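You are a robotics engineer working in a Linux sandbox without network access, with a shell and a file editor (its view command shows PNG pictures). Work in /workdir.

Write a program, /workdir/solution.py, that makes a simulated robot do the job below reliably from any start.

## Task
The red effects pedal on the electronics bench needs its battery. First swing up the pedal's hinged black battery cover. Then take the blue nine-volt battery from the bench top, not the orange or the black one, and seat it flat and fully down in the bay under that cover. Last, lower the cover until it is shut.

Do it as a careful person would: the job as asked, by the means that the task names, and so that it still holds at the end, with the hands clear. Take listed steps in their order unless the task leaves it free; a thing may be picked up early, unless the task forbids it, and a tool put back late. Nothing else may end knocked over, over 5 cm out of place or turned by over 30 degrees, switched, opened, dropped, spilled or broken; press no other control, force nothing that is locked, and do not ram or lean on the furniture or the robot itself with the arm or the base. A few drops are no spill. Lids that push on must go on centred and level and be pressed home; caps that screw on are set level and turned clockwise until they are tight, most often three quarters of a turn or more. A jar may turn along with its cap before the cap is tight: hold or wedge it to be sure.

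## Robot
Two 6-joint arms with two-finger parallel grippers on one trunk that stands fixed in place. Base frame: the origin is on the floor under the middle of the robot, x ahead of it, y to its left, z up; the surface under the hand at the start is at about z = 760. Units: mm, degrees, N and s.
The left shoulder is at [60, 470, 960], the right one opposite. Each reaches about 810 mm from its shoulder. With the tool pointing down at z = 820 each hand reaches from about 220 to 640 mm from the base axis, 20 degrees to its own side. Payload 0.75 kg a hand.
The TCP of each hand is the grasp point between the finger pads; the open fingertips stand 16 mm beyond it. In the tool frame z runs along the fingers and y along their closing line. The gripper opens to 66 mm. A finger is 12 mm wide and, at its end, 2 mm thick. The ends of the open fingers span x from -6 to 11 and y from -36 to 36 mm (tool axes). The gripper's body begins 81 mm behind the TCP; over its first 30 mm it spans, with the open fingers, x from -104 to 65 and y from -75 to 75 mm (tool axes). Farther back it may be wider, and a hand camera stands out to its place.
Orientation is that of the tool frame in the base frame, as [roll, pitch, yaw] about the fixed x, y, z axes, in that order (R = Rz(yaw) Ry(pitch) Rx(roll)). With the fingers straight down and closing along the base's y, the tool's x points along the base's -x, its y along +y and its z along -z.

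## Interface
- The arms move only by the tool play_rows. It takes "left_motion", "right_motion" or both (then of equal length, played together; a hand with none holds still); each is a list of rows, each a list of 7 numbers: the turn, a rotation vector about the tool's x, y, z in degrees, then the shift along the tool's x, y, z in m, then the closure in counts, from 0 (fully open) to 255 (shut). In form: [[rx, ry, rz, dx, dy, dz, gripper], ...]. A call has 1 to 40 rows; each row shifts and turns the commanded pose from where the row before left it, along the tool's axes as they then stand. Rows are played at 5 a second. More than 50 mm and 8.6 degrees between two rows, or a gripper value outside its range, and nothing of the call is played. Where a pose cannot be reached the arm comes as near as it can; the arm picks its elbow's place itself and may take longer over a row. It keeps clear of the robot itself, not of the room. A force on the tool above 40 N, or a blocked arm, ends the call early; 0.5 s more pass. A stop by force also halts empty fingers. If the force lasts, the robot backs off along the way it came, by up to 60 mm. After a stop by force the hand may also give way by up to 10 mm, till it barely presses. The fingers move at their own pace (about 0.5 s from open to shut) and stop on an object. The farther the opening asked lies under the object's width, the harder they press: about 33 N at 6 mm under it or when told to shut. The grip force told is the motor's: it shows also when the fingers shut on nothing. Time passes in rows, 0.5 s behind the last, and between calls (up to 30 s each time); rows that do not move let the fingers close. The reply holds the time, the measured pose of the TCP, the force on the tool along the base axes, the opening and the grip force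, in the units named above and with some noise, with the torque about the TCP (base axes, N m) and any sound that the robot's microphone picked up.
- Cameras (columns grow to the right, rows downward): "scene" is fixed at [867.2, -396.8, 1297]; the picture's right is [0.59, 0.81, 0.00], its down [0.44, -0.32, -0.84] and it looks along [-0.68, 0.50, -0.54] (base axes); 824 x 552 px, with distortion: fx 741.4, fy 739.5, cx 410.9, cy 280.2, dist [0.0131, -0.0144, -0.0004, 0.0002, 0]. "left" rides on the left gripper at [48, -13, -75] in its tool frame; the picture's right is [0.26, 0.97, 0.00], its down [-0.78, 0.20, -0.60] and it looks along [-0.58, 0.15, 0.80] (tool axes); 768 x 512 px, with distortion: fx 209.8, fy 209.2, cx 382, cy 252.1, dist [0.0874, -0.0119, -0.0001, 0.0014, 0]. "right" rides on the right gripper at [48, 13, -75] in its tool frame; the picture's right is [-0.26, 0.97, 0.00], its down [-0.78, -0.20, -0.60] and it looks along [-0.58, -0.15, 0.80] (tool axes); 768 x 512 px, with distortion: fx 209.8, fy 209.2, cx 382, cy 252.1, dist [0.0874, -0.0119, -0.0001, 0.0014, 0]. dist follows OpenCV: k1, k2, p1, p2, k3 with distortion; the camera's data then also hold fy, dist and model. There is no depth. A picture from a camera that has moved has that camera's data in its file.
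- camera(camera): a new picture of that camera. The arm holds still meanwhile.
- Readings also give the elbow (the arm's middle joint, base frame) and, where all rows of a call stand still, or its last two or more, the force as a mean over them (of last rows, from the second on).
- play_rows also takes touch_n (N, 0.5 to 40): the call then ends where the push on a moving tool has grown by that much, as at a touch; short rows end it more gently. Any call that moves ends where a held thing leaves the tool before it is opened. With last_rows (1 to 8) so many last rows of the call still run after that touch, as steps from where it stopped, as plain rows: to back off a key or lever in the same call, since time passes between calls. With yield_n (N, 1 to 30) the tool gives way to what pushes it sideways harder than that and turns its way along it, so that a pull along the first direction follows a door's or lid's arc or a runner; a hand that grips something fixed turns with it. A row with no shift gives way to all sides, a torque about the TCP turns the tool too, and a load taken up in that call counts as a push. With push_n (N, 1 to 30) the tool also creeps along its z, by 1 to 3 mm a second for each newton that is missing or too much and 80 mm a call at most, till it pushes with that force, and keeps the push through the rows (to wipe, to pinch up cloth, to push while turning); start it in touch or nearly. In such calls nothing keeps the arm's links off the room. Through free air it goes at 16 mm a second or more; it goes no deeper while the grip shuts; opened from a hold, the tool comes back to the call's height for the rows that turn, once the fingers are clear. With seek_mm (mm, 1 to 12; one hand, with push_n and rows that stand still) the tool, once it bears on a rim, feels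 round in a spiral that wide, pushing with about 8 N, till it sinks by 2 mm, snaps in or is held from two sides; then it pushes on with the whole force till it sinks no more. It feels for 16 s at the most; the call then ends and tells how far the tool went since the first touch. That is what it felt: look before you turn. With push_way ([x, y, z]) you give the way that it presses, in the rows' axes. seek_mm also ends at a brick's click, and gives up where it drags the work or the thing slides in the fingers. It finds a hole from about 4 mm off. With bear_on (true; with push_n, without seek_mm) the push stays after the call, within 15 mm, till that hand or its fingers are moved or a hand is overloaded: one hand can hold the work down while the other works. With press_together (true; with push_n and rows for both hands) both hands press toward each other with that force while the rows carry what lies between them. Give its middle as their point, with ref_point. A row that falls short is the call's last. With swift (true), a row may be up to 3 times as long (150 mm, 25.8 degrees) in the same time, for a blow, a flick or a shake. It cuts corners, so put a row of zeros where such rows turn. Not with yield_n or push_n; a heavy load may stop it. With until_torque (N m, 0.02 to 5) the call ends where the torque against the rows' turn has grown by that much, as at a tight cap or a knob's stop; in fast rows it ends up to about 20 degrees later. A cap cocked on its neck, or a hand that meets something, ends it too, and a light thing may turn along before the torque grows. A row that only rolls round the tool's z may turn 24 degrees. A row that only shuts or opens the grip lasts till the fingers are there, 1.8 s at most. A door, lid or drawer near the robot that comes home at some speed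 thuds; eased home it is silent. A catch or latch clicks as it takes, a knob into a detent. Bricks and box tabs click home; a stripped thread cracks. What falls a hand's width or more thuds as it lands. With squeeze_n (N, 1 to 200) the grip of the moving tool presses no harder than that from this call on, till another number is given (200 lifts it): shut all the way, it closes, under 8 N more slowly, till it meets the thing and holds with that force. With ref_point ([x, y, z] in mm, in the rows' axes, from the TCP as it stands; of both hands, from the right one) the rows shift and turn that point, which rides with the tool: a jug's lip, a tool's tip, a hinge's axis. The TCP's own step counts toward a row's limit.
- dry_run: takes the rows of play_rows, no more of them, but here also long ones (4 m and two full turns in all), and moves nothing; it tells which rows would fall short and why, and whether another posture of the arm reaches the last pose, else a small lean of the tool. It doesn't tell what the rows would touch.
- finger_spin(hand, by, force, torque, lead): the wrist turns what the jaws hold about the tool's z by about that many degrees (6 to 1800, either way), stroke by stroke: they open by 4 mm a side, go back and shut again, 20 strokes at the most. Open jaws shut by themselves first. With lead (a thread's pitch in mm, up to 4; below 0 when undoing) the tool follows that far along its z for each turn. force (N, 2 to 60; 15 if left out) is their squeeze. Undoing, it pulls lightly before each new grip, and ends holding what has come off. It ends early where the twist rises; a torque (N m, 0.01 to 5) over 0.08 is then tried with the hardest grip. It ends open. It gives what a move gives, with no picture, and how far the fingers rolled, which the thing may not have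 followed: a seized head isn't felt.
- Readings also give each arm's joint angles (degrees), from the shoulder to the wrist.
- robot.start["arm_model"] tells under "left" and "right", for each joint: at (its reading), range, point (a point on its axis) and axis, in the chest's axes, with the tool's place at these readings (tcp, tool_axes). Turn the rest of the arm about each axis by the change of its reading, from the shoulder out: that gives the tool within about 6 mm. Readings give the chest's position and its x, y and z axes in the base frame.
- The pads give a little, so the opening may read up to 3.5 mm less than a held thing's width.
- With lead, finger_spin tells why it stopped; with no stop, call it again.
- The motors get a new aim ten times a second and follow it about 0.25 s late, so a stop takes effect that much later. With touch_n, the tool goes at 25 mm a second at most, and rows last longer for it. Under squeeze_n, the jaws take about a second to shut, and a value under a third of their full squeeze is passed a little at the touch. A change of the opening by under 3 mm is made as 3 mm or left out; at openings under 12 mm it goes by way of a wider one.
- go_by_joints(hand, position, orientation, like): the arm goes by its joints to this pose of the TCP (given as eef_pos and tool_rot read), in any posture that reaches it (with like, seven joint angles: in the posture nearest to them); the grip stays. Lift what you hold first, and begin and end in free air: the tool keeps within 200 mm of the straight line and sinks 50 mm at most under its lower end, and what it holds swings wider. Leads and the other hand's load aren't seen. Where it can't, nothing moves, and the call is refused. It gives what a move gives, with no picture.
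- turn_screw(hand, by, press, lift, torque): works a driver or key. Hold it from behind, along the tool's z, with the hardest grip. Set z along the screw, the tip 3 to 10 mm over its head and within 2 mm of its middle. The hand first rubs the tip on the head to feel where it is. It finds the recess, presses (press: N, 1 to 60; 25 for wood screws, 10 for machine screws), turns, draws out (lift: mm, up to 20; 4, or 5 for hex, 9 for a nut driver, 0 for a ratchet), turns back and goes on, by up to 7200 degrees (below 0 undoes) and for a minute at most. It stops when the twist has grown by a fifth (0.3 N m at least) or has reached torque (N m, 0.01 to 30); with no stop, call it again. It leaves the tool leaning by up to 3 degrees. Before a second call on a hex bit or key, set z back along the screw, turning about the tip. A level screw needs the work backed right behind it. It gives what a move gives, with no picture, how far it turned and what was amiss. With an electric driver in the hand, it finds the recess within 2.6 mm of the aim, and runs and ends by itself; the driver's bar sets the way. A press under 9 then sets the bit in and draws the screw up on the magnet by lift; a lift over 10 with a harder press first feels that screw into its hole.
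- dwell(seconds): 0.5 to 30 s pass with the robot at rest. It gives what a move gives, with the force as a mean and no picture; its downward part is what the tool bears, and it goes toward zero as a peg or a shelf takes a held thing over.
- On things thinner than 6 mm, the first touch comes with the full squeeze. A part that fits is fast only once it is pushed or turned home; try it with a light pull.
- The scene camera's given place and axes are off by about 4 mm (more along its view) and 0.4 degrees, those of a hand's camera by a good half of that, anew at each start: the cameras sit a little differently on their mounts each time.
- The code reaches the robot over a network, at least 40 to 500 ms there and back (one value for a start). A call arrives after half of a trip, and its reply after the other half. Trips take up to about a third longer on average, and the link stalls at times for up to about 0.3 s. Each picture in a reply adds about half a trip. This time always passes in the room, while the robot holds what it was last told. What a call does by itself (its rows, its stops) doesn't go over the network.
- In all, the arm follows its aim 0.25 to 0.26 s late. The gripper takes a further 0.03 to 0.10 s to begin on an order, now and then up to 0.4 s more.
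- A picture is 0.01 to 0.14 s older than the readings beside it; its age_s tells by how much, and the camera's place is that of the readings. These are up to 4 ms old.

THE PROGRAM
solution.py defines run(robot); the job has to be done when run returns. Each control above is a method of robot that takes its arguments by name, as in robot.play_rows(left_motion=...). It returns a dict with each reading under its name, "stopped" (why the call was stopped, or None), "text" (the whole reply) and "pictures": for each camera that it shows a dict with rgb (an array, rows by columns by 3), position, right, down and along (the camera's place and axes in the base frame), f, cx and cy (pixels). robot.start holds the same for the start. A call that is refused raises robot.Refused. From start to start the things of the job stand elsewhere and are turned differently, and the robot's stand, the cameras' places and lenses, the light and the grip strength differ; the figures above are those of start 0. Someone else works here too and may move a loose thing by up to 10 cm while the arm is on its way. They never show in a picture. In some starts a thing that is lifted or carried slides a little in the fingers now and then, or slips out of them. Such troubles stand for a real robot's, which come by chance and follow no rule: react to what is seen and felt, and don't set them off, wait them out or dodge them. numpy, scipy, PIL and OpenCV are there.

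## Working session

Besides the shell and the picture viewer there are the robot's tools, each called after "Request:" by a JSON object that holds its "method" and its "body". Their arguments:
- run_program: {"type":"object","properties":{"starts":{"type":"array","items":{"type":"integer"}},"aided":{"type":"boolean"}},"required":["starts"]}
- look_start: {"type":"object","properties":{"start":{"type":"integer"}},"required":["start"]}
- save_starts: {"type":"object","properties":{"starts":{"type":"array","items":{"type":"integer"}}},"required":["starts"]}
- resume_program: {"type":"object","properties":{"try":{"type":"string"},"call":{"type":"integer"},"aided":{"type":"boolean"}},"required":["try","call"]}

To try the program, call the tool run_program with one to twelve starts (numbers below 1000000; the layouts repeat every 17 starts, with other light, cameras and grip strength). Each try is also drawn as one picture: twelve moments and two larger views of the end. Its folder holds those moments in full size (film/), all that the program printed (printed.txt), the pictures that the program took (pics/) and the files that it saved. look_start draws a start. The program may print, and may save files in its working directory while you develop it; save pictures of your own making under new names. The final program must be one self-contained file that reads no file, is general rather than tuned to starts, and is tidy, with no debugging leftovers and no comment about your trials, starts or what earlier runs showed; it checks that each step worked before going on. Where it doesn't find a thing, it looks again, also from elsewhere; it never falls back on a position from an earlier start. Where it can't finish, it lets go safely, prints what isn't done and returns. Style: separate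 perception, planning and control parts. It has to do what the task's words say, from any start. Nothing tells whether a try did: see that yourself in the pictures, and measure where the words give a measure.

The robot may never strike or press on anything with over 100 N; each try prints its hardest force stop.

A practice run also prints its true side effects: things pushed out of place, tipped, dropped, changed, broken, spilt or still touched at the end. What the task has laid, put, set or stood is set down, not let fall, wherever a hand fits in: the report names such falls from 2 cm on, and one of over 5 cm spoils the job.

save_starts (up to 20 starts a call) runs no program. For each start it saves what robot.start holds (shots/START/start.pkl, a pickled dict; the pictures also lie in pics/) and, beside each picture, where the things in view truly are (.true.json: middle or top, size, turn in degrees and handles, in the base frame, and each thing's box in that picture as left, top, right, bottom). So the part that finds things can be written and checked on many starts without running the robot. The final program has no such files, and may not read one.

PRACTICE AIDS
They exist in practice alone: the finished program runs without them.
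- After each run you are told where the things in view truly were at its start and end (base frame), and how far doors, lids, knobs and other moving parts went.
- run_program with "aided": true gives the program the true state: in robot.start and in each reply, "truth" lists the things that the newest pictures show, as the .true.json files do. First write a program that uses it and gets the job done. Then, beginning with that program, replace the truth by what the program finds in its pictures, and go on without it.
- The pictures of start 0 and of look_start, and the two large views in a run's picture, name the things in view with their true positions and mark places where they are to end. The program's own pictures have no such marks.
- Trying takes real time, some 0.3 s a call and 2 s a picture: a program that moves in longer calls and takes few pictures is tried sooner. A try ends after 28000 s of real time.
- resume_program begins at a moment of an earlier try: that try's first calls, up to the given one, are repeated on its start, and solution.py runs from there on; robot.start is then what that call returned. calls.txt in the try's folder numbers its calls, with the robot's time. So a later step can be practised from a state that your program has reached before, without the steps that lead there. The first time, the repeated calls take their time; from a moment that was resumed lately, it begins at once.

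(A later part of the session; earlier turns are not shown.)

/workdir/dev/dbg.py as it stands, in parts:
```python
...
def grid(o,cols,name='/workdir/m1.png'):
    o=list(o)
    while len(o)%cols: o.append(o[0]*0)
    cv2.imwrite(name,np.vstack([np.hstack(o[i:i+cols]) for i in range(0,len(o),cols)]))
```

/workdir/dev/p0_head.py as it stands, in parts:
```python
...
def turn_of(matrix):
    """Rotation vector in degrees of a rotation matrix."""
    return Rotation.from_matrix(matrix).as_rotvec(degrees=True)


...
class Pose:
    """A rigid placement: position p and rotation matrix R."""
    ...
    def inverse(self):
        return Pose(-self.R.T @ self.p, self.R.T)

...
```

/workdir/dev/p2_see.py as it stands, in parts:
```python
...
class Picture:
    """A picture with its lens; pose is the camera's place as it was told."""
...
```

```bash
cd /workdir/dev; cat p0_head.py p1_model.py p2_see.py dbg.py cal1.py
```

```text
"""Put the blue nine-volt battery into the red effects pedal.

One hand holds the pedal down while the other frees the cover's catch and
swings the cover up. The battery is taken by its two ends, turned so that its
terminals face the contacts, and set into the bay. Then the cover is lowered
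and pressed home. The arms' readings are some millimetres and degrees off, so
every contact is aimed with a picture from the hand that makes it.

Units are mm, degrees and N. The pedal's frame has its origin on the bench
under the pedal's middle, x from the cover towards the knobs, and z up.
"""

import itertools
from dataclasses import dataclass

import cv2
import numpy as np
from scipy.spatial import cKDTree
from scipy.spatial.transform import Rotation


# ---------------------------------------------------------------------------
# Geometry
# ---------------------------------------------------------------------------

UP = np.array([0.0, 0.0, 1.0])


def unit(v):
    v = np.asarray(v, float)
    return v / np.linalg.norm(v, axis=-1, keepdims=True)


def turn(vector):
    """Rotation matrix of a rotation vector in degrees."""
    return cv2.Rodrigues(np.radians(np.asarray(vector, float)))[0]


def turn_of(matrix):
    """Rotation vector in degrees of a rotation matrix."""
    return Rotation.from_matrix(matrix).as_rotvec(degrees=True)


def wrap(angle):
    return (angle + 180.0) % 360.0 - 180.0


class Pose:
    """A rigid placement: position p and rotation matrix R."""

    def __init__(self, p=(0, 0, 0), R=np.eye(3)):
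        self.p = np.array(p, float)
        self.R = np.array(R, float)

    @staticmethod
    def flat(x, y, z, yaw):
        return Pose((x, y, z), turn((0, 0, yaw)))

    def __matmul__(self, other):
        return Pose(self.p + self.R @ other.p, self.R @ other.R)

    def __call__(self, points):
        return np.asarray(points, float) @ self.R.T + self.p

    def inverse(self):
        return Pose(-self.R.T @ self.p, self.R.T)

    def shifted(self, shift):
        return Pose(self.p + shift, self.R)

    def nudged(self, step):
        """Shifted by step[:3] and turned about its own origin by step[3:]."""
        return Pose(self.p + step[:3], turn(step[3:6]) @ self.R)

    def step_to(self, other):
        return np.r_[other.p - self.p, turn_of(other.R @ self.R.T)]

    @property
    def yaw(self):
        return np.degrees(np.arctan2(self.R[1, 0], self.R[0, 0]))

    @property
    def tilt(self):
        return np.degrees(np.arccos(np.clip(self.R[2, 2], -1, 1)))


@dataclass
class Block:
    """A box with rounded edges, in the frame of the thing it belongs to."""

    low: tuple
    high: tuple
    radius: float
    colour: str


BENCH_Z = 760.0
PEDAL_TOP = 44.0
HINGE = np.array([-12.0, 0.0, 43.0])
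BAY_FLOOR = np.array([-43.0, 0.0, 18.0])
BAY_SIZE = np.array([32.0, 54.0, 8.0])
BATTERY_SIZE = np.array([45.0, 26.0, 17.0])

PEDAL_BLOCKS = [
    Block((-75, -42.5, 0), (75, 42.5, 18), 4.0, "red"),
    Block((-9, -42.5, 18), (75, 42.5, 44), 2.0, "red"),
    Block((-75, 39.5, 18), (-12, 42.5, 41), 1.0, "red"),
    Block((-75, -42.5, 18), (-12, -39.5, 41), 1.0, "red"),
    Block((-62, -30, 18), (-59, 30, 26), 0.4, "black"),
    Block((-27, -30, 18), (-24, 30, 26), 0.4, "black"),
    Block((-62, 27, 18), (-24, 30, 26), 0.4, "black"),
    Block((-62, -30, 18), (-24, -27, 26), 0.4, "black"),
    Block((7, -7, 44), (21, 7, 56), 0.0, "control"),
    Block((37, -31, 44), (55, -13, 62), 0.0, "control"),
    Block((37, 13, 44), (55, 31, 62), 0.0, "control"),
]
COVER_BLOCKS = [
    Block((-66, -42.5, -1.5), (0, 42.5, 1), 0.6, "red"),
    Block((-76.5, -15, -3), (-66, 15, 1), 1.0, "black"),
]
BATTERY_BLOCKS = [Block(-BATTERY_SIZE / 2, BATTERY_SIZE / 2, 1.5, "blue")]


def cover_pose(angle):
    """The cover's frame, which lies on the hinge, in the pedal's frame."""
    return Pose(HINGE, turn((0, angle, 0)))


# ---------------------------------------------------------------------------
# Perception
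# ---------------------------------------------------------------------------

class Picture:
    """A picture with its lens; pose is the camera's place as it was told."""

    def __init__(self, data):
        axes = np.column_stack([data["right"], data["down"], data["along"]])
        self.pose = Pose(data["position"], Rotation.from_matrix(axes).as_matrix())
        self.focal = np.array([data["f"], data.get("fy", data["f"])], float)
        self.centre = np.array([data["cx"], data["cy"]], float)
        self.dist = np.array(data.get("dist", np.zeros(5)), float)
        self.rgb = cv2.GaussianBlur(np.asarray(data["rgb"], np.float32), (0, 0), 0.7)
        self.size = np.array(self.rgb.shape[1::-1])

    def project(self, points):
        """Pixels of points in the camera's frame; far outside if not in view."""
        depth = points[..., 2]
        x, y = np.moveaxis(points[..., :2] / np.maximum(depth, 1e-3)[..., None], -1, 0)
        r2 = x * x + y * y
        behind = (depth < 5) | (r2 > 4.5)
        r2 = np.minimum(r2, 4.5)
        k1, k2, p1, p2, k3 = self.dist
        gain = 1 + r2 * (k1 + r2 * (k2 + r2 * k3))
        bent = np.stack([x * gain + 2 * p1 * x * y + p2 * (r2 + 2 * x * x),
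                         y * gain + p1 * (r2 + 2 * y * y) + 2 * p2 * x * y], -1)
        return np.where(behind[..., None], -1e3, bent * self.focal + self.centre)

    def rays(self, pixels):
        """Directions of pixels in the camera's frame."""
        lens = np.array([[self.focal[0], 0, self.centre[0]], [0, self.focal[1], self.centre[1]], [0, 0, 1]])
        flat = cv2.undistortPointsIter(np.asarray(pixels, float).reshape(-1, 1, 2), lens, self.dist,
                                       None, None, (cv2.TERM_CRITERIA_COUNT, 30, 0)).reshape(-1, 2)
        return unit(np.c_[flat, np.ones(len(flat))])

    def inside(self, pixels, margin=3):
        return ((pixels > margin) & (pixels < self.size - 1 - margin)).all(-1)

    def sample(self, pixels):
        grid = pixels.reshape(-1, pixels.shape[-2], 2).astype(np.float32)
        colours = cv2.remap(self.rgb, grid[..., 0], grid[..., 1], cv2.INTER_LINEAR,
                            borderMode=cv2.BORDER_REPLICATE)
        return colours.reshape(pixels.shape[:-1] + (3,))


# For the colour in front and the colour behind an outline: the mix of red,
# green and blue that falls on crossing that outline outwards.
CONTRAST = {
    ("red", "bench"): (0.5, -1.0, 0.5),
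    ("red", "black"): (0.8, -0.6, 0.0),
    ("black", "red"): (-0.8, 0.6, 0.0),
    ("black", "bench"): (-0.6, -0.1, 0.3),
    ("blue", "bench"): (-0.5, 0.0, 0.5),
    ("blue", "red"): (-0.5, 0.0, 0.5),
    ("blue", "black"): (-0.5, 0.0, 0.5),
    ("red", "blue"): (0.5, 0.0, -0.5),
    ("black", "blue"): (0.5, 0.0, -0.5),
}


@dataclass
class Outline:
    """Points on the outlines of some bodies, each in its body's frame."""

    body: np.ndarray
    point: np.ndarray
    tangent: np.ndarray
    normal: np.ndarray
    contrast: np.ndarray

    def select(self, keep):
        return Outline(self.body[keep], self.point[keep], self.tangent[keep],
                       self.normal[keep], self.contrast[keep])

    def placed(self, poses, offset=0.0):
        """The points in the camera's frame, given the bodies' poses in it."""
        points = self.point + offset
        for index, pose in enumerate(poses):
            mine = self.body == index
            points[mine] = pose(points[mine])
        return points

    def in_picture(self, picture, poses):
        """Pixels of the points and the outward normals there."""
        pixels = picture.project(self.placed(poses))
        along = picture.project(self.placed(poses, 0.2 * self.tangent)) - pixels
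        out = picture.project(self.placed(poses, 0.2 * self.normal)) - pixels
        normals = along[:, ::-1] * (1, -1) / (np.linalg.norm(along, axis=1, keepdims=True) + 1e-9)
        return pixels, normals * np.sign((normals * out).sum(1))[:, None]


def block_outline(block, eye, spacing):
    """Points, tangents and normals along a block's outline as seen from eye."""
    low, high = np.add(block.low, block.radius), np.subtract(block.high, block.radius)
    found = []
    for axis in range(3):
        a, b = (axis + 1) % 3, (axis + 2) % 3
        for signs in itertools.product((-1, 1), repeat=2):
            corner = np.where(np.array(signs) > 0, high[[a, b]], low[[a, b]])
            towards = (eye[[a, b]] - corner) * signs
            if towards[0] * towards[1] >= 0:
                continue
            normal = np.zeros(3)
            normal[[a, b]] = unit(np.abs(towards[::-1])) * signs
            count = max(1, round((high[axis] - low[axis]) / spacing))
            points = np.zeros((count, 3))
            points[:, [a, b]] = corner
            points[:, axis] = low[axis] + (np.arange(count) + 0.5) / count * (high[axis] - low[axis])
            found += [(p + block.radius * normal, np.eye(3)[axis], normal) for p in points]
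    return found


def first_hits(bodies, poses, rays):
    """For rays from the camera: the distance to the first block hit, and its colour."""
    nearest = np.full(len(rays), np.inf)
    colour = np.full(len(rays), "bench", object)
    for blocks, pose in zip(bodies, poses):
        eye, ways = pose.inverse().p, rays @ pose.R + 1e-12
        for block in blocks:
            trim = 0.3 * block.radius
            ends = (np.array([np.add(block.low, trim), np.subtract(block.high, trim)])[:, None] - eye) / ways
            enter, leave = ends.min(0).max(1), ends.max(0).min(1)
            hit = (enter < leave) & (enter > 0) & (enter < nearest)
            nearest[hit], colour[hit] = enter[hit], block.colour
    return nearest, colour


def visible_outline(picture, bodies, poses, hidden=None, spacing=2.5):
    """The outlines of the bodies that should show as a change of colour."""
    rows = [(index, *sample, block.colour)
            for index, (blocks, pose) in enumerate(zip(bodies, poses)) for block in blocks
            for sample in block_outline(block, pose.inverse().p, spacing)]
    body, point, tangent, normal, colour = map(np.array, zip(*rows))
    outline = Outline(body, point, tangent, normal, np.zeros((len(body), 3)))
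    points = outline.placed(poses)
    distance = np.linalg.norm(points, axis=1)
    pixel = (distance / picture.focal[0])[:, None]
    margin = np.maximum(1.2 * pixel, 1.0)
    _, before = first_hits(bodies, poses, unit(outline.placed(poses, -1.5 * margin * normal)))
    reach, behind = first_hits(bodies, poses, unit(outline.placed(poses, margin * normal)))
    _, beyond = first_hits(bodies, poses, unit(outline.placed(poses, 2 * margin * normal)))
    clear, _ = first_hits(bodies, poses, unit(points))
    pixels = picture.project(points)
    keep = picture.inside(pixels) & (before == colour) & (behind == beyond) & (clear > distance - 2.5)
    keep &= reach > distance - 6 * margin[:, 0]
    for index in np.flatnonzero(keep):
        outline.contrast[index] = CONTRAST.get((colour[index], behind[index]), 0)
    keep &= outline.contrast.any(1)
    if hidden is not None:
        keep[keep] = ~hidden[pixels[keep, 1].astype(int), pixels[keep, 0].astype(int)]
    return outline.select(keep)


def find_edges(picture, outline, poses, reach):
    """Search across the outline; returns edge pixels, normals and edge strengths."""
    pixels, normals = outline.in_picture(picture, poses)
    steps = np.arange(-reach - 1.5, reach + 1.6, 0.5)
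    lines = pixels[:, None] + steps[:, None] * normals[:, None]
    aside = normals[:, None, ::-1] * (1, -1)
    colours = sum(picture.sample(lines + k * aside) for k in (-1, 0, 1)) / 3
    profile = (colours * outline.contrast[:, None]).sum(-1)
    fall, steps = profile[:, :-4] - profile[:, 4:], steps[2:-2]
    peaks = (fall[:, 1:-1] >= fall[:, :-2]) & (fall[:, 1:-1] > fall[:, 2:])
    merit = np.sqrt(np.maximum(fall[:, 1:-1], 0)) * peaks * np.exp(-0.5 * (steps[1:-1] / reach) ** 2)
    best, rows = merit.argmax(1) + 1, np.arange(len(pixels))
    left, top, right = fall[rows, best - 1], fall[rows, best], fall[rows, best + 1]
    offset = steps[best] + 0.25 * np.clip((right - left) / np.maximum(2 * top - left - right, 1e-6), -1, 1)
    return pixels + offset[:, None] * normals, normals, np.where(merit.max(1) > 0, top, 0)


@dataclass
class Fit:
    values: np.ndarray
    agreement: float = 0.0
    count: int = 0
    spread: np.ndarray = None


def fit_outline(picture, outline_at, poses_at, spread, start=None, reaches=(9, 6, 4, 3, 2, 2)):
    """Find the values for which the outline lies on the picture's edges.

    poses_at(values) gives the bodies' poses in the camera's frame and
    outline_at(poses) their outline. The values are expected within about
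    spread of zero.
    """
    spread = np.asarray(spread, float)
    values = np.zeros(len(spread)) if start is None else np.array(start, float)
    for reach in reaches:
        outline = outline_at(poses_at(values))
        if len(outline.body) < 8:
            return Fit(values, spread=spread)
        edges, normals, strength = find_edges(picture, outline, poses_at(values), reach)
        trust = np.clip((strength - 2.5) / 8, 0, 1)

        def misfit(at):
            return ((picture.project(outline.placed(poses_at(at))) - edges) * normals).sum(1)

        error = misfit(values)
        slopes = np.column_stack([(misfit(values + 0.02 * way) - error) / 0.02 for way in np.eye(len(values))])
        slopes[np.abs(slopes).max(1) > 100] = 0
        change = np.zeros(len(values))
        for width in np.geomspace(reach, max(0.6, reach / 5), 6):
            weight = trust / (1 + ((error + slopes @ change) / width) ** 2) ** 2 / 2.0
            information = slopes.T @ (weight[:, None] * slopes) + np.diag(spread ** -2)
            change = -np.linalg.solve(information, slopes.T @ (weight * error) + values / spread ** 2)
        values = values + change
    agree = (np.abs(misfit(values)) < 1.2) & (trust > 0.15)
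    return Fit(values, agree.mean(), int(agree.sum()), np.sqrt(np.diag(np.linalg.inv(information))))


def best_shift(picture, outline, poses, reach):
    """The shift in pixels that brings most of the outline onto edges of its kind."""
    pixels, normals = outline.in_picture(picture, poses)
    steps = np.arange(-reach, reach + 1, 2.0)
    shifts = np.stack(np.meshgrid(steps, steps), -1).reshape(-1, 2)
    places = pixels + shifts[:, None]
    fall = ((picture.sample(places - 2.5 * normals) - picture.sample(places + 2.5 * normals))
            * outline.contrast).sum(-1)
    return shifts[np.tanh(fall / 20).sum(1).argmax()]


import json,pickle,glob,os,sys
np.set_printoptions(suppress=True,linewidth=200,precision=2)
def loadraw(path):
    d=json.load(open(path+'.json')); d={k:(np.array(v) if isinstance(v,list) else v) for k,v in d.items()}
    d['rgb']=cv2.imread(path+'.png')[:,:,::-1].copy(); return d
def loadpic(path):
    p=Picture(loadraw(path)); p.name=path; return p
def draw(pic,outline,poses,half=(110,85),z=2.5,gamma=.65,text='',centre=None):
    px,n=outline.in_picture(pic,poses)
    c=(px.min(0)+px.max(0))/2 if centre is None else np.array(centre)
    x0,y0=c[0]-half[0],c[1]-half[1]
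    M=np.array([[z,0,-x0*z],[0,z,-y0*z]],float)
    im=cv2.warpAffine((255*(np.clip(pic.rgb[:,:,::-1],0,255)/255.)**gamma).astype(np.uint8),M,(int(2*half[0]*z),int(2*half[1]*z)),flags=cv2.INTER_CUBIC)
    if len(px):
        e,n,s=find_edges(pic,outline,poses,2); ok=(np.abs(((e-px)*n).sum(1))<1.2)&(s>3.7)
        for p,o in zip(px@M[:,:2].T+M[:,2],ok): cv2.circle(im,tuple((p*16).astype(int)),20,(0,255,0) if o else (255,255,0),-1,cv2.LINE_AA,4)
    cv2.putText(im,text,(3,14),0,.45,(255,255,255),1); return im
def grid(o,cols,name='/workdir/m1.png'):
    o=list(o)
    while len(o)%cols: o.append(o[0]*0)
    cv2.imwrite(name,np.vstack([np.hstack(o[i:i+cols]) for i in range(0,len(o),cols)]))
for f in ('p0_head','p1_model','p2_see','dbg'): exec(open(f+'.py').read())
views=[('002_start10',n,0,Pose.flat(570,-50,760,0)) for n in ('004','007','042','045')]+[('006_start10',n,98.8,Pose.flat(570,-51,760,1)) for n in ('048','050','052','054','057','059')]+[('006_start10','008',0,Pose.flat(570,-50,760,0)),('005_start10','009',0,Pose.flat(570,-50,760,0))]
o=[];S=[]
B=[PEDAL_BLOCKS,COVER_BLOCKS]
for run,n,ang,ped in views:
    pic=loadpic(f'../runs/{run}/pics/{n}_right')
    poses=lambda v:[pic.pose.nudged(v).inverse()@ped,pic.pose.nudged(v).inverse()@ped@cover_pose(ang)]
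    oa=lambda P:visible_outline(pic,B,P)
    f=fit_outline(pic,oa,poses,[6,6,6,3,3,3]); print(n,f.values,round(f.agreement,2),f.count,f.spread)
    o.append(draw(pic,oa(poses(f.values)),poses(f.values),half=(110,90),z=2,text=n))
grid(o,4)
```

```bash
cd /workdir/dev; cat base0.py kin0.py arm1.py e5.py geo0.py mont.py
```

```text
import pickle
import numpy as np
import cv2
from scipy.spatial.transform import Rotation as Rot

def unit(v):
    v=np.asarray(v,float); return v/np.linalg.norm(v)
def rv(v): return Rot.from_rotvec(np.asarray(v,float),degrees=True).as_matrix()
def vr(R): return Rot.from_matrix(R).as_rotvec(degrees=True)
def tool(z,y):
    z=unit(z); y=np.asarray(y,float); y=unit(y-z*(y@z)); return np.column_stack([np.cross(y,z),y,z])
def tilted(tilt,az,close_az=None):
    t,a=np.radians(tilt),np.radians(az)
    c=np.radians(az+90 if close_az is None else close_az)
    return tool([np.sin(t)*np.cos(a),np.sin(t)*np.sin(a),-np.cos(t)],[np.cos(c),np.sin(c),0])

class Arm:
    def __init__(s,robot,side):
        s.robot=robot; s.side=side; s.last=robot.start; s.grip=0
        s.cp,s.cR=s.pose(); s.log=[]
    def pose(s):
        return np.array(s.last[s.side+'_eef_pos'],float),Rot.from_euler('xyz',s.last[s.side+'_tool_rot'],degrees=True).as_matrix()
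    def rows(s,path,step=30,turn=7):
        rows=[]; p,R=s.cp,s.cR
        for q,Q in path:
            w=vr(R.T@Q); n=max(1,int(np.ceil(max(np.linalg.norm(q-p)/step,np.linalg.norm(w)/turn))))
            d=(q-p)/n
            for i in range(n):
                rows.append([*map(float,w/n),*map(float,R.T@d/1000),int(s.grip)]); R=R@rv(w/n)
            p=np.array(q,float)
        return rows,p,R
    def play(s,rows,**kw):
        for i in range(0,len(rows),40):
            s.last=s.robot.play_rows(**{s.side+'_motion':rows[i:i+40]},**kw)
            if s.last['stopped']: break
        return s.last
    def go(s,path,step=30,turn=7,tag='',**kw):
        rows,p,R=s.rows([(np.array(q,float),Q) for q,Q in path],step,turn)
        r=s.play(rows,**kw); s.cp,s.cR=p,R
        s.show(tag)
        if r['stopped']:
            print(r['text']); s.cp,s.cR=s.pose()
        return r
    def show(s,tag):
        m,M=s.pose(); r=s.last
        print(tag,'t',r['time'],'cmd',s.cp.round(1),'err',(m-s.cp).round(1),'rot',vr(M@s.cR.T).round(1),'F',r[s.side+'_contact_force'],'q',r[s.side+'_joint angles'],'open',r[s.side+'_opening'],r['stopped'],list(r.get('pictures',{})))
    def hold(s,grip,n=3,**kw):
        s.grip=grip; r=s.play([[0,0,0,0,0,0,int(grip)]]*n,**kw); s.show('hold'); return r
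def truth(r,name):
    return [t for t in r.get('truth',[]) if t['name']==name]
class Kin:
    def __init__(s,start,side):
        m=start['arm_model'][side]; k=[0,1,3,4,5,6]
        s.at=np.array(m['at'])[k]; s.rng=np.array(m['range'])[k]
        c=np.array([0,0,960.]); s.pt=np.array(m['point'])[k]+c; s.ax=np.array([unit(a) for a in np.array(m['axis'])[k]])
        s.p0=np.array(m['tcp'])+c; s.R0=Rot.from_matrix(np.array(m['tool_axes']).T).as_matrix()
    def fk(s,q,jac=False):
        R=np.eye(3); t=np.zeros(3); A=[];P=[]
        for a,p,d in zip(s.ax,s.pt,q-s.at):
            A.append(R@a); P.append(R@p+t)
            Q=rv(a*d); t=t+R@(p-Q@p); R=R@Q
        p=R@s.p0+t
        if jac:
            A=np.array(A); J=np.vstack([np.radians(np.cross(A,p-np.array(P))).T,A.T]); return p,R@s.R0,J
        return p,R@s.R0
    def ik(s,p,R,q):
        q=np.array(q,float)
        for i in range(60):
            a,A,J=s.fk(q,True); e=np.r_[p-a,vr(R@A.T)*3]; J=J*np.array([1,1,1,3,3,3])[:,None]
            if np.abs(e).max()<1e-3: break
            d=np.linalg.solve(J.T@J+1e-3*np.eye(6),J.T@e); q+=d*min(1,15/np.abs(d).max())
        return q
LOG=[]
class FArm:
    def __init__(s,robot,side):
        s.robot=robot; s.side=side; s.last=robot.start; s.grip=0; s.K=Kin(robot.start,side)
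        s.cp,s.cR=s.pose()
        s.up=np.array([.17,.7,.65,.6,.35,.6]); s.dn=-np.array([.17,1.85,.45,.6,.35,.6])
    def pose(s):
        return np.array(s.last[s.side+'_eef_pos'],float),Rot.from_euler('xyz',s.last[s.side+'_tool_rot'],degrees=True).as_matrix()
    def q(s):
        return s.K.ik(*s.pose(),np.array(s.last[s.side+'_joint angles'])[[0,1,3,4,5,6]])
    def go(s,path,step=20,turn=6,tag='',hold=0,**kw):
        p,R=s.pose(); q=q0=s.q(); lead=s.K.ik(s.cp,s.cR,q)-q
        rows=[]; cp,cR=s.cp,s.cR
        for a,A in path:
            a=np.array(a,float); w=vr(R.T@A); n=max(1,int(np.ceil(max(np.linalg.norm(a-p)/step,np.linalg.norm(w)/turn))))
            for i in range(1,n+1):
                qn=s.K.ik(p+(a-p)*i/n,R@rv(w*i/n),q); d=qn-q
                g=np.clip(np.abs(d)/0.1,0,1)
                lead=lead+g*(np.where(d>0,s.up,s.dn)-lead); q=qn
                np_,nR=s.K.fk(q+lead)
                m=int(np.ceil(max(np.linalg.norm(np_-cp)/49,np.linalg.norm(vr(cR.T@nR))/8.5,1e-9))); dp=(np_-cp)/m; dw=vr(cR.T@nR)/m
                for k in range(m):
                    rows.append([*map(float,dw),*map(float,cR.T@dp/1000),int(s.grip)]); cR=cR@rv(dw)
                cp=np_
            p,R=a,A
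        rows+=[[0,0,0,0,0,0,int(s.grip)]]*hold
        for i in range(0,len(rows),40):
            s.last=s.robot.play_rows(**{s.side+'_motion':rows[i:i+40]},**kw)
            if s.last['stopped']: break
        s.cp,s.cR=cp,cR; s.goal=p,R
        LOG.append(dict(side=s.side,tag=tag,cp=cp,cR=cR,goal=s.goal,q0=q0,dlast=d,r={k:v for k,v in s.last.items() if k not in('pictures',)}))
        s.show(tag)
        if s.last['stopped']:
            print('STOP',s.last['stopped']); s.cp,s.cR=s.pose()
        return s.last
    def settle(s,p,R,n=3,tol=.6,tag='settle',**kw):
        for i in range(n):
            if np.linalg.norm(s.pose()[0]-p)<tol: break
            s.go([(p,R)],tag=tag,**kw)
    def show(s,tag):
        m,M=s.pose(); r=s.last
        print(tag,'t',r['time'],'goal',s.goal[0].round(1),'err',(m-s.goal[0]).round(1),'rot',vr(M@s.goal[1].T).round(1),'F',r[s.side+'_contact_force'],'e',(s.K.ik(s.cp,s.cR,s.q())-s.q()).round(2),'open',r[s.side+'_opening'],r['stopped'] or '',[l for l in r['text'].split('\n') if not l.startswith(('time','left_','right_','chest','left joints','right joints'))] or '',{k:v for k,v in r.items() if 'sound' in k or 'heard' in k} or '')
    def hold(s,grip,n=3,**kw):
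        s.grip=grip; s.last=s.robot.play_rows(**{s.side+'_motion':[[0,0,0,0,0,0,int(grip)]]*n},**kw); s.show('hold'); return s.last
def savelog(): pickle.dump(LOG,open('log.pkl','wb'))
np.set_printoptions(suppress=True,linewidth=200)

def push(s,F,n=4):
    q=s.q(); J=s.K.fk(q,True)[2]; tau=np.degrees(J[:3]).T@np.array(F)/1000
    lead=tau/np.array([2.4,2.4,2.4,1,1,1])+(s.up+s.dn)/2
    p,R=s.K.fk(q+lead); dp=(p-s.cp)/n; dw=vr(s.cR.T@R)/n; rows=[]; cR=s.cR
    for k in range(n):
        rows.append([*map(float,dw),*map(float,cR.T@dp/1000),int(s.grip)]); cR=cR@rv(dw)
    s.last=s.robot.play_rows(**{s.side+'_motion':rows}); s.cp,s.cR=p,R; s.show('push')
FArm.push=push
def run(robot):
    try: job(robot)
    finally: savelog()
def job(robot):
    a=FArm(robot,'right'); b=FArm(robot,'left')
    def shot(*cams):
        for c in cams:
            r=robot.camera(camera=c)
        t=truth(r,'overdrive battery cover'); print('   cover',t and t[0]['now'],[(x['centre'],x['yaw'],x['tilt']) for x in truth(r,'overdrive pedal')])
        return r
    piv=np.array(truth(robot.start,'overdrive battery cover')[0]['pivot'])
    R=tilted(58,-75); P=piv+[26,20,1]-R@[10,0,16]
    b.grip=255
    b.go([(P+[-30,60,120],tilted(40,-50)),(P+[0,0,25],R)],tag='L pre')
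    b.go([(P+[0,0,-4],R)],step=5,tag='L down'); b.push([0,0,-22]); shot('left')
    a.last=b.last
    def at(ang,r=72,n=0):
        t=np.radians(ang); u=np.array([-np.cos(t),0,np.sin(t)]); nn=np.array([np.sin(t),0,np.cos(t)]); Q=tilted(45+ang*.15,0)
        return piv+r*u-3*nn-Q@[-1.5,0,8],Q
    a.grip=70; a.up[1]=.9; a.dn[1]=-1.55
    p,Q=at(0)
    a.go([(p+[-40,-30,80],Q),(p+[-20,0,0],Q)],tag='R pre'); shot('right')
    a.go([(p,Q)],step=4,tag='R at'); shot('right')
    a.hold(255,5); shot('right')
    for k in range(14):
        d=np.array([1.0,1.0,6]) if k else np.array([1,1,25])
        q=a.q(); J=a.K.fk(q,True)[2]; tau=np.degrees(J[:3]).T@np.array([0,0,2. if k else 8.])/1000
        np_,nR=a.K.fk(a.K.ik(a.cp,a.cR,q)+tau/[2.4,2.4,2.4,1,1,1])
        dp=(np_-a.cp)/3; dw=vr(a.cR.T@nR)/3; rows=[]
        for i in range(3): rows.append([*map(float,dw),*map(float,a.cR.T@dp/1000),255]); a.cR=a.cR@rv(dw)
        a.cp=np_; a.last=robot.play_rows(right_motion=rows); a.show(f'pull{k}'); print(a.last['left_contact_force'],a.last['left_eef_pos'])
        t=truth(shot('right'),'overdrive battery cover')[0]['now']
        if t>3 or a.last['stopped']: break
    a.up[1]=.9
    for ang in (max(t,10),max(t,20),max(t,30)):
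        a.go([at(ang)],step=3,tag=f'lift{ang}'); shot('right')
    a.hold(70,4); shot('right')
    for ang in (45,60,75,90,97):
        a.go([at(ang,70,0)],step=3,tag=f'lift{ang}'); shot('right')
    shot('scene')
    a.hold(70,4); shot('right')
    p,Q=at(97)
    a.go([(p-40*Q[:,2],Q)],tag='back'); shot('right','scene')
    b.last=a.last; b.go([(P+[0,20,40],R),(P+[-150,200,180],tilted(20,-45))],tag='L up'); a.last=b.last; a.grip=0
    a.go([(piv+[-60,0,60],tilted(15,0))],tag='v1'); shot('right')
    a.go([(piv+[-35,0,30],tilted(25,0))],tag='v2'); shot('right')
    a.go([(piv+[-80,0,25],tilted(40,0))],tag='v3'); shot('right')
    a.go([(piv+[-110,0,50],tilted(10,0))],tag='v4'); shot('right')
    a.go([(piv+[-60,-40,70],tilted(20,40))],tag='v5'); shot('right')
    a.go([(piv+[-160,-90,140],tilted(0,0))],tag='v6'); shot('right','scene')
def boxpts(lo,hi,s=12):
    g=[np.linspace(a,b,max(2,int(np.ceil((b-a)/s))+1)) for a,b in zip(lo,hi)]
    P=np.stack(np.meshgrid(*g,indexing='ij'),-1).reshape(-1,3)
    return P[((P==lo)|(P==hi)).any(1)]
def handpts(w,side):
    P=[]
    for z in np.linspace(16,-56,13):
        f=(16-z)/72
        for x in np.linspace(-1-13*f,10+20*f,4):
            for y in (0,2+21*f):
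                P+=[[x,w/2+y,z],[x,-w/2-y,z]]
    cy=-13 if side=='left' else 13
    return np.vstack([P,boxpts([-10,-w/2-24,-81],[24,w/2+24,-60]),boxpts([-22,-75,-115],[28,75,-81]),boxpts([-104,-24,-140],[-22,24,-85]),
        boxpts([31,cy-15,-95],[65,cy+15,-70]),boxpts([-30,-35,-220],[30,35,-115],20)])
import sys,cv2,numpy as np
# mont.py run cols zoom gamma name:x0,y0,x1,y1 ...
run,cols,z,g=sys.argv[1],int(sys.argv[2]),float(sys.argv[3]),float(sys.argv[4]); o=[]; box=None
for a in sys.argv[5:]:
    n,_,b=a.partition(':')
    if b: box=list(map(int,b.split(',')))
    im=cv2.imread(f'/workdir/runs/{run}/pics/{n}.png')
    if box: im=im[box[1]:box[3],box[0]:box[2]]
    im=cv2.resize((255*(im/255)**g).astype(np.uint8),None,fx=z,fy=z,interpolation=cv2.INTER_CUBIC if z>1 else cv2.INTER_AREA)
    cv2.putText(im,n,(4,14),0,.5,(0,255,255),1); o.append(im)
h=max(i.shape[0] for i in o); w=max(i.shape[1] for i in o)
o=[cv2.copyMakeBorder(i,0,h-i.shape[0],0,w-i.shape[1],0) for i in o]
while len(o)%cols: o.append(o[0]*0)
cv2.imwrite('/workdir/m1.png',np.vstack([np.hstack(o[i:i+cols]) for i in range(0,len(o),cols)]))
```

```bash
cd /workdir/dev; python3 cal1.py; cat ../shots/10/pics/*scene.true.json | head -c 5000
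```

```text
004 [ 2.34  0.21  2.88  0.26  1.01 -0.99] 0.98 227 [1.01 2.72 1.3  0.79 0.33 0.18]
007 [ 0.63 -1.55  3.28  1.35  1.16 -1.27] 0.79 194 [0.5  1.78 0.92 0.75 0.25 0.21]
042 [ 0.97 -0.88  3.25  0.62  1.12 -1.19] 0.81 200 [0.69 1.83 1.12 0.66 0.29 0.18]
045 [ 2.38 -0.03  1.59  0.49  1.   -1.11] 0.93 166 [0.54 1.95 0.65 0.7  0.22 0.13]
048 [ 2.38  1.22 -2.43  0.56  0.51 -1.56] 0.56 211 [1.08 1.24 0.99 0.31 0.47 0.37]
050 [ 9.21  2.17  6.54 -0.73  5.02 -1.4 ] 0.42 161 [0.6  0.75 0.59 0.29 0.35 0.28]
052 [ 2.94  0.84  7.14 -0.18  3.63 -1.71] 0.51 193 [0.34 1.32 1.28 0.36 0.43 0.42]
054 [ 2.65  0.48 -2.23  0.59  0.48 -1.34] 0.64 240 [1.29 1.68 2.06 0.36 0.7  0.41]
057 [ 0.16 -1.53 -2.76  0.85  0.54 -0.96] 0.66 259 [1.32 0.87 1.15 0.27 0.5  0.24]
059 [-0.28  7.66 -1.22 -1.34  0.21 -2.06] 0.38 169 [4.1  2.11 2.86 0.4  0.91 0.38]
008 [-3.59 -0.55  1.05  0.69  0.54 -1.22] 0.47 135 [0.7  0.85 0.6  0.36 0.16 0.32]
009 [ 0.35 -0.28  3.45  0.58  1.26 -1.21] 0.57 139 [0.63 1.52 0.82 0.67 0.26 0.31]
{"time_s": 0.0, "things": [{"name": "overdrive battery cover", "centre": [521.0, -50.0, 802.0], "handles": [[484.0, -50.0, 802.0]], "moves": "turns", "axis": [0.0, 1.0, 0.0], "pivot": [558.0, -50.0, 803.0], "now": -0.0, "shut_open": [0.0, 100.0], "box": [217, 386, 324, 463]}, {"name": "nine-volt battery", "centre": [419.0, 75.0, 768.0], "size": [45.0, 26.0, 17.0], "yaw": 129.0, "tilt": 0, "foot_top_z": [760.0, 777.0], "box": [412, 441, 462, 473]}, {"name": "overdrive battery bay", "top": [527.0, -50.0, 778.0], "size": [54.0, 32.0], "yaw": -90.0}, {"name": "battery tester load button", "centre": [514.0, 160.0, 792.0], "handles": [[514.0, 160.0, 795.0]], "moves": "slides", "axis": [0.0, 0.0, -1.0], "now": -0.0, "shut_open": [0.0, 3.0], "box": [423, 539, 440, 558]}, {"name": "battery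 tester", "centre": [550.0, 160.0, 779.0], "size": [85.0, 115.0, 37.0], "yaw": -90.0, "tilt": 0, "foot_top_z": [760.0, 797.0], "box": [354, 513, 475, 560]}, {"name": "second red patch lead plug", "centre": [510.0, 293.0, 766.0], "size": [12.0, 12.0, 62.0], "yaw": -179.0, "tilt": 90, "foot_top_z": [760.0, 773.0]}, {"name": "nine-volt battery", "centre": [585.0, 60.0, 768.0], "size": [45.0, 26.0, 17.0], "yaw": -82.0, "tilt": 0, "foot_top_z": [760.0, 777.0], "box": [264, 520, 321, 560]}, {"name": "second blue patch lead plug", "centre": [580.0, 283.0, 766.0], "size": [12.0, 12.0, 62.0], "yaw": -179.0, "tilt": 90, "foot_top_z": [760.0, 773.0]}, {"name": "pick punch lever", "centre": [555.0, -320.0, 903.0], "handles": [[506.0, -320.0, 947.0]], "moves": "turns", "axis": [0.0, -1.0, 0.0], "pivot": [656.0, -320.0, 845.0], "now": -0.0, "shut_open": [0.0, 50.0], "box": [8, 181, 154, 335]}, {"name": "overdrive footswitch", "centre": [584.0, -50.0, 810.0], "handles": [[584.0, -50.0, 816.0]], "moves": "slides", "axis": [0.0, 0.0, -1.0], "now": -0.0, "shut_open": [0.0, 3.0], "box": [210, 439, 225, 456]}, {"name": "overdrive drive knob", "centre": [616.0, -28.0, 813.0], "handles": [[616.0, -28.0, 814.0]], "moves": "turns", "axis": [0.0, 0.0, -1.0], "pivot": [616.0, -28.0, 804.0], "now": 67.5, "shut_open": [0.0, 270.0], "box": [190, 465, 212, 491]}, {"name": "celluloid strip", "centre": [570.0, -185.0, 762.0], "size": [50.0, 80.0, 2.0], "yaw": -84.0, "tilt": 0, "foot_top_z": [761.0, 763.0], "box": [120, 381, 210, 441]}, {"name": "overdrive pedal", "centre": [570.0, -50.0, 782.0], "size": [85.0, 150.0, 44.0], "yaw": -90.0, "tilt": 0, "foot_top_z": [760.0, 804.0], "box": [137, 419, 321, 544]}, {"name": "celluloid strip", "centre": [570.0, -185.0, 761.0], "size": [50.0, 80.0, 2.0], "yaw":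 -90.0, "tilt": 0, "foot_top_z": [760.0, 761.0], "box": [120, 383, 211, 442]}, {"name": "overdrive level knob", "centre": [616.0, -72.0, 813.0], "handles": [[616.0, -72.0, 814.0]], "moves": "turns", "axis": [0.0, 0.0, -1.0], "pivot": [616.0, -72.0, 804.0], "now": 135.0, "shut_open": [0.0, 270.0], "box": [164, 441, 185, 465]}, {"name": "vacuum tube", "centre": [706.0, 140.0, 821.0], "size": [32.0, 32.0, 94.0], "yaw": -90.0, "tilt": 0, "foot_top_z": [774.0, 868.0]}]}
```

View /workdir/m1.png

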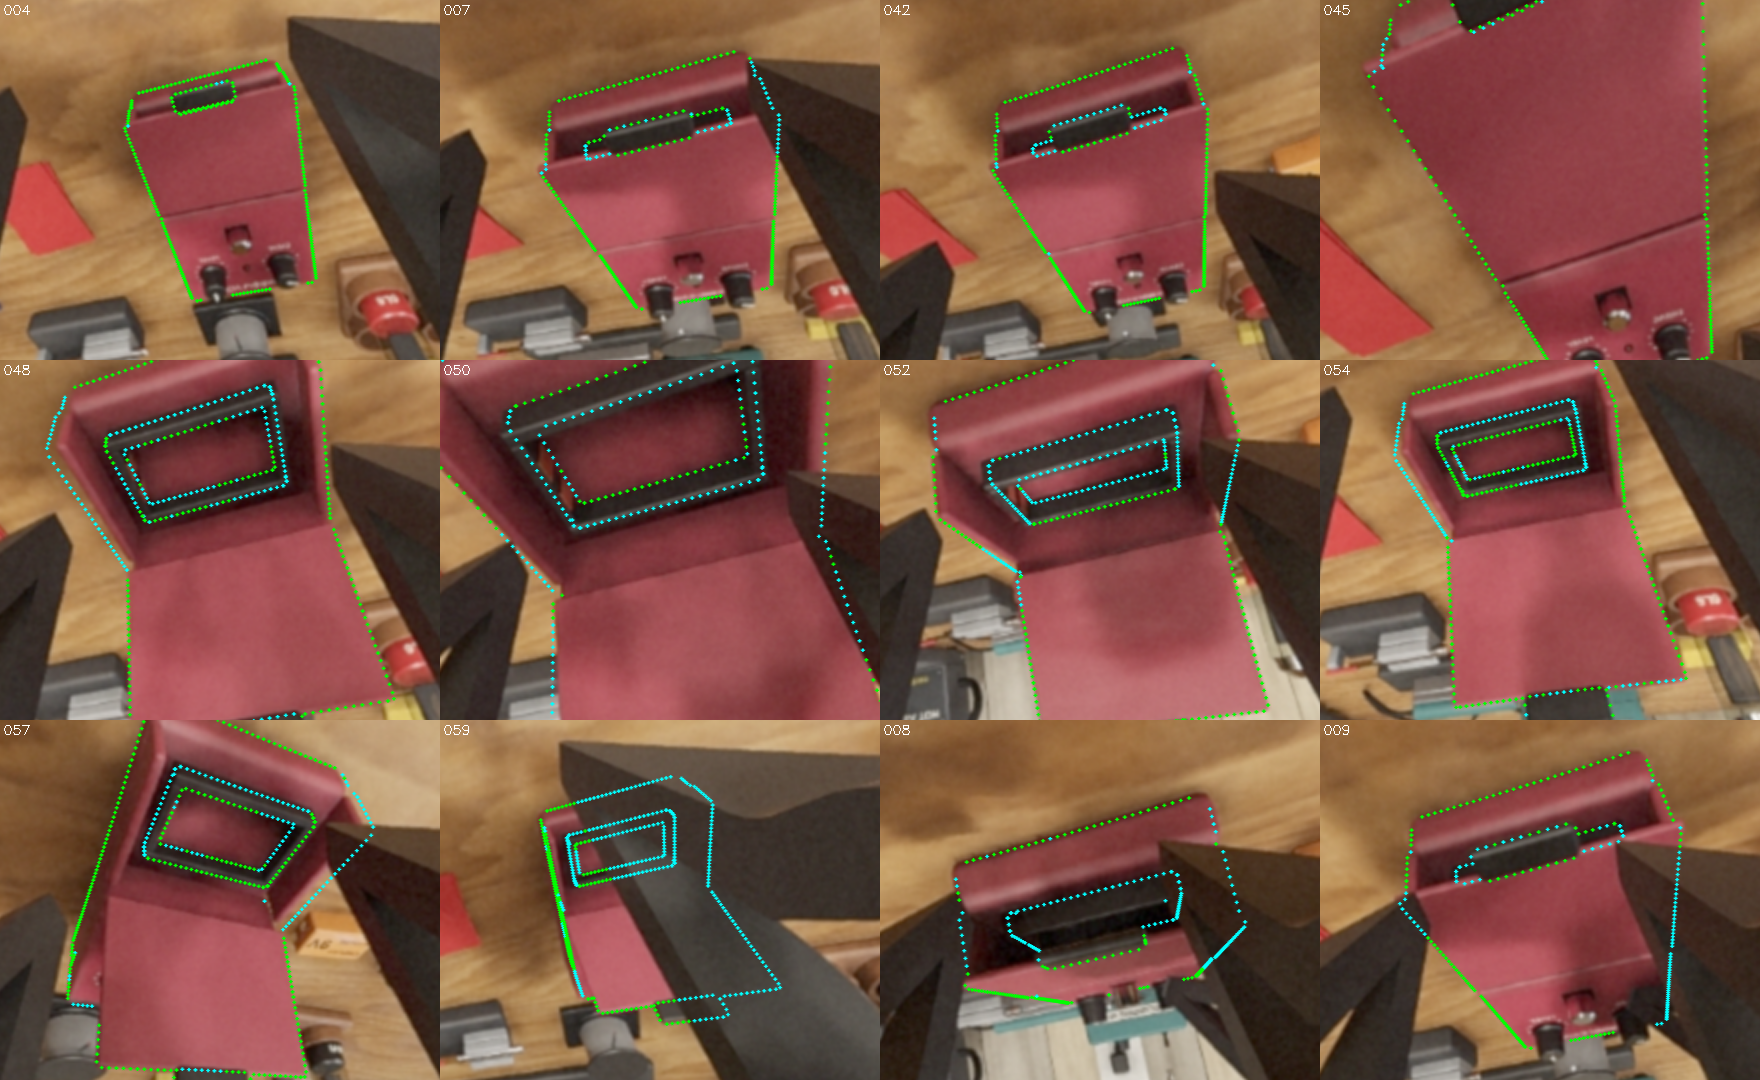

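```bash
cd /workdir/dev; python3 mont.py 006_start10 2 3 0.6 048_right:250,110,520,350 050_right:200,90,470,330 052_right:230,120,500,360 057_right:200,90,470,330; ls ../runs/006_start10/pics | tr '\n' ' '
```

```text
000_left.json 000_left.png 000_right.json 000_right.png 000_scene.json 000_scene.png 005_left.json 005_left.png 008_right.json 008_right.png 010_right.json 010_right.png 012_right.json 012_right.png 015_right.json 015_right.png 017_right.json 017_right.png 019_right.json 019_right.png 022_right.json 022_right.png 024_right.json 024_right.png 026_right.json 026_right.png 029_right.json 029_right.png 031_right.json 031_right.png 033_right.json 033_right.png 036_right.json 036_right.png 038_right.json 038_right.png 039_scene.json 039_scene.png 041_right.json 041_right.png 043_right.json 043_right.png 044_scene.json 044_scene.png 048_right.json 048_right.png 050_right.json 050_right.png 052_right.json 052_right.png 054_right.json 054_right.png 057_right.json 057_right.png 059_right.json 059_right.png 060_scene.json 060_scene.png 
```

View /workdir/m1.png

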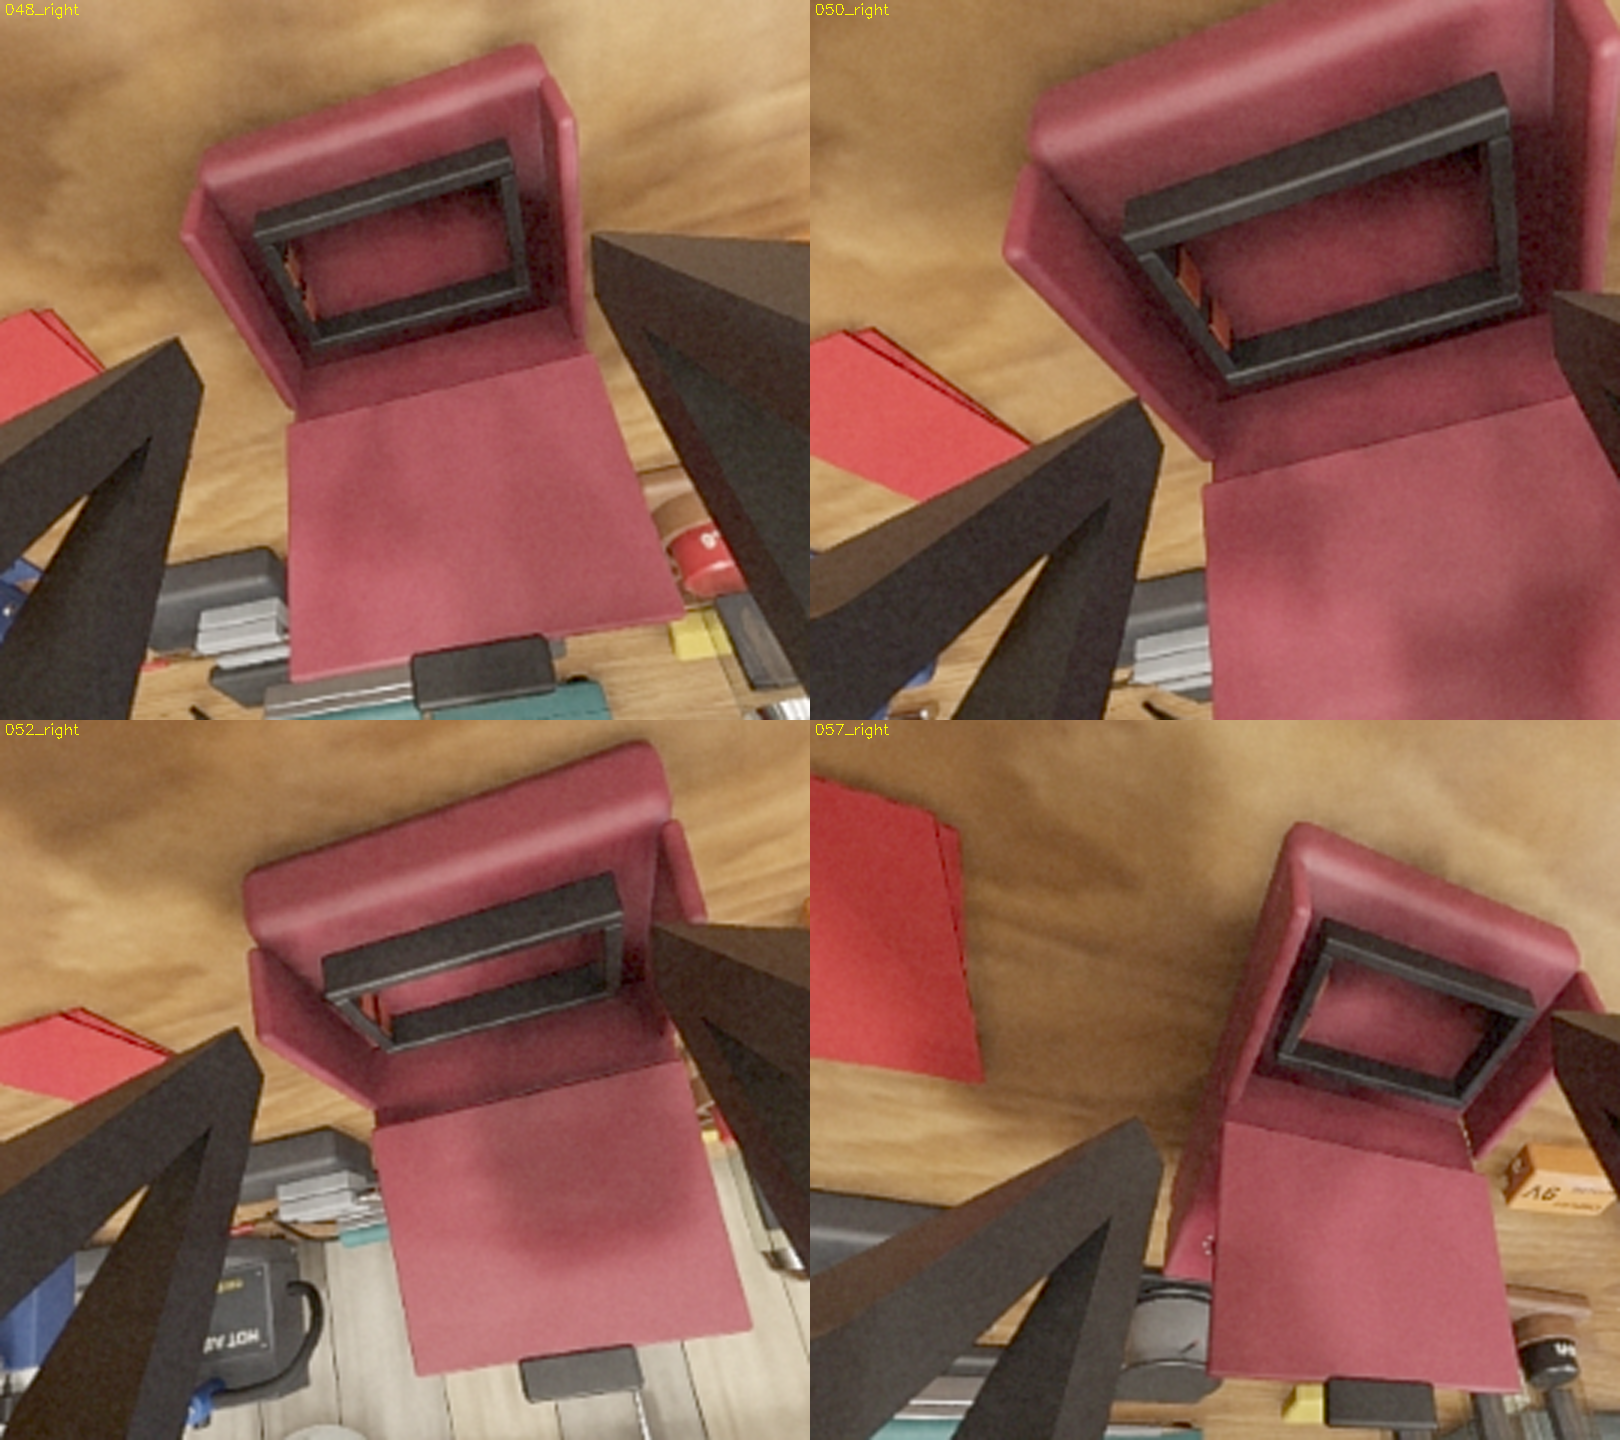

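```bash
cd /workdir/dev; cat > t.py <<'E'
for f in ('p0_head','p1_model','p2_see','dbg'): exec(open(f+'.py').read())
o=[]
for s in range(17):
    st=pickle.load(open(f'../shots/{s}/start.pkl','rb'))
    for side in ('left','right'):
        pic=Picture(st['pictures'][side]); T=Pose(st[side+'_eef_pos'],Rotation.from_euler('xyz',st[side+'_tool_rot'],degrees=True).as_matrix())
        M=T.inverse()@pic.pose
        if s<6: print(s,side,M.p,turn_of(M.R),pic.focal,pic.centre,pic.dist,pic.size,st[side+'_opening'])
        if s in (0,3,9): o.append((255*(st['pictures'][side]['rgb'][:,:,::-1]/255.)**.6).astype(np.uint8))
o=[cv2.resize(i,(768,512)) for i in o]
grid(o,2)
print(st['pictures']['left'].keys(), st['arm_model']['left']['range'])
E
python3 t.py
```

```text
0 left [ 47.45 -12.35 -74.6 ] [-31.31 -23.97  72.43] [209.8 209.2] [382.  252.1] [ 0.09 -0.01 -0.    0.    0.  ] [768 512] 66.0
0 right [ 48.28  12.88 -76.17] [-25.81 -33.36 100.71] [209.8 209.2] [382.  252.1] [ 0.09 -0.01 -0.    0.    0.  ] [768 512] 66.0
1 left [ 47.83 -12.5  -74.72] [-31.31 -23.97  72.4 ] [209.8 209.2] [382.  252.1] [ 0.09 -0.01 -0.    0.    0.  ] [768 512] 66.0
1 right [ 48.47  13.07 -76.27] [-25.77 -33.39 100.75] [209.8 209.2] [382.  252.1] [ 0.09 -0.01 -0.    0.    0.  ] [768 512] 66.0
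2 left [ 47.48 -12.54 -74.46] [-31.29 -23.9   72.47] [209.8 209.2] [382.  252.1] [ 0.09 -0.01 -0.    0.    0.  ] [768 512] 66.0
2 right [ 48.53  12.93 -76.38] [-25.69 -33.27 100.81] [209.8 209.2] [382.  252.1] [ 0.09 -0.01 -0.    0.    0.  ] [768 512] 66.0
3 left [ 47.89 -12.58 -74.84] [-31.15 -23.98  72.52] [209.8 209.2] [382.  252.1] [ 0.09 -0.01 -0.    0.    0.  ] [768 512] 66.0
3 right [ 47.75  11.82 -76.2 ] [-25.67 -33.34 100.78] [209.8 209.2] [382.  252.1] [ 0.09 -0.01 -0.    0.    0.  ] [768 512] 66.0
4 left [ 47.37 -12.57 -74.91] [-31.09 -24.    72.47] [209.8 209.2] [382.  252.1] [ 0.09 -0.01 -0.    0.    0.  ] [768 512] 66.0
4 right [ 47.01  12.95 -75.97] [-25.6  -33.42 100.86] [209.8 209.2] [382.  252.1] [ 0.09 -0.01 -0.    0.    0.  ] [768 512] 66.0
5 left [ 47.7  -12.9  -74.51] [-31.2  -23.95  72.41] [209.8 209.2] [382.  252.1] [ 0.09 -0.01 -0.    0.    0.  ] [768 512] 65.9
5 right [ 46.68  12.28 -76.59] [-25.7  -33.27 100.89] [209.8 209.2] [382.  252.1] [ 0.09 -0.01 -0.    0.    0.  ] [768 512] 65.9
dict_keys(['position', 'right', 'down', 'along', 'f', 'cx', 'cy', 'fy', 'dist', 'model', 'age_s', 'rgb']) [[-175.0, 175.0], [-104.0, 70.0], [0.0, 0.0], [2.0, 178.0], [-175.0, 175.0], [-105.0, 126.0], [-175.0, 175.0]]
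```

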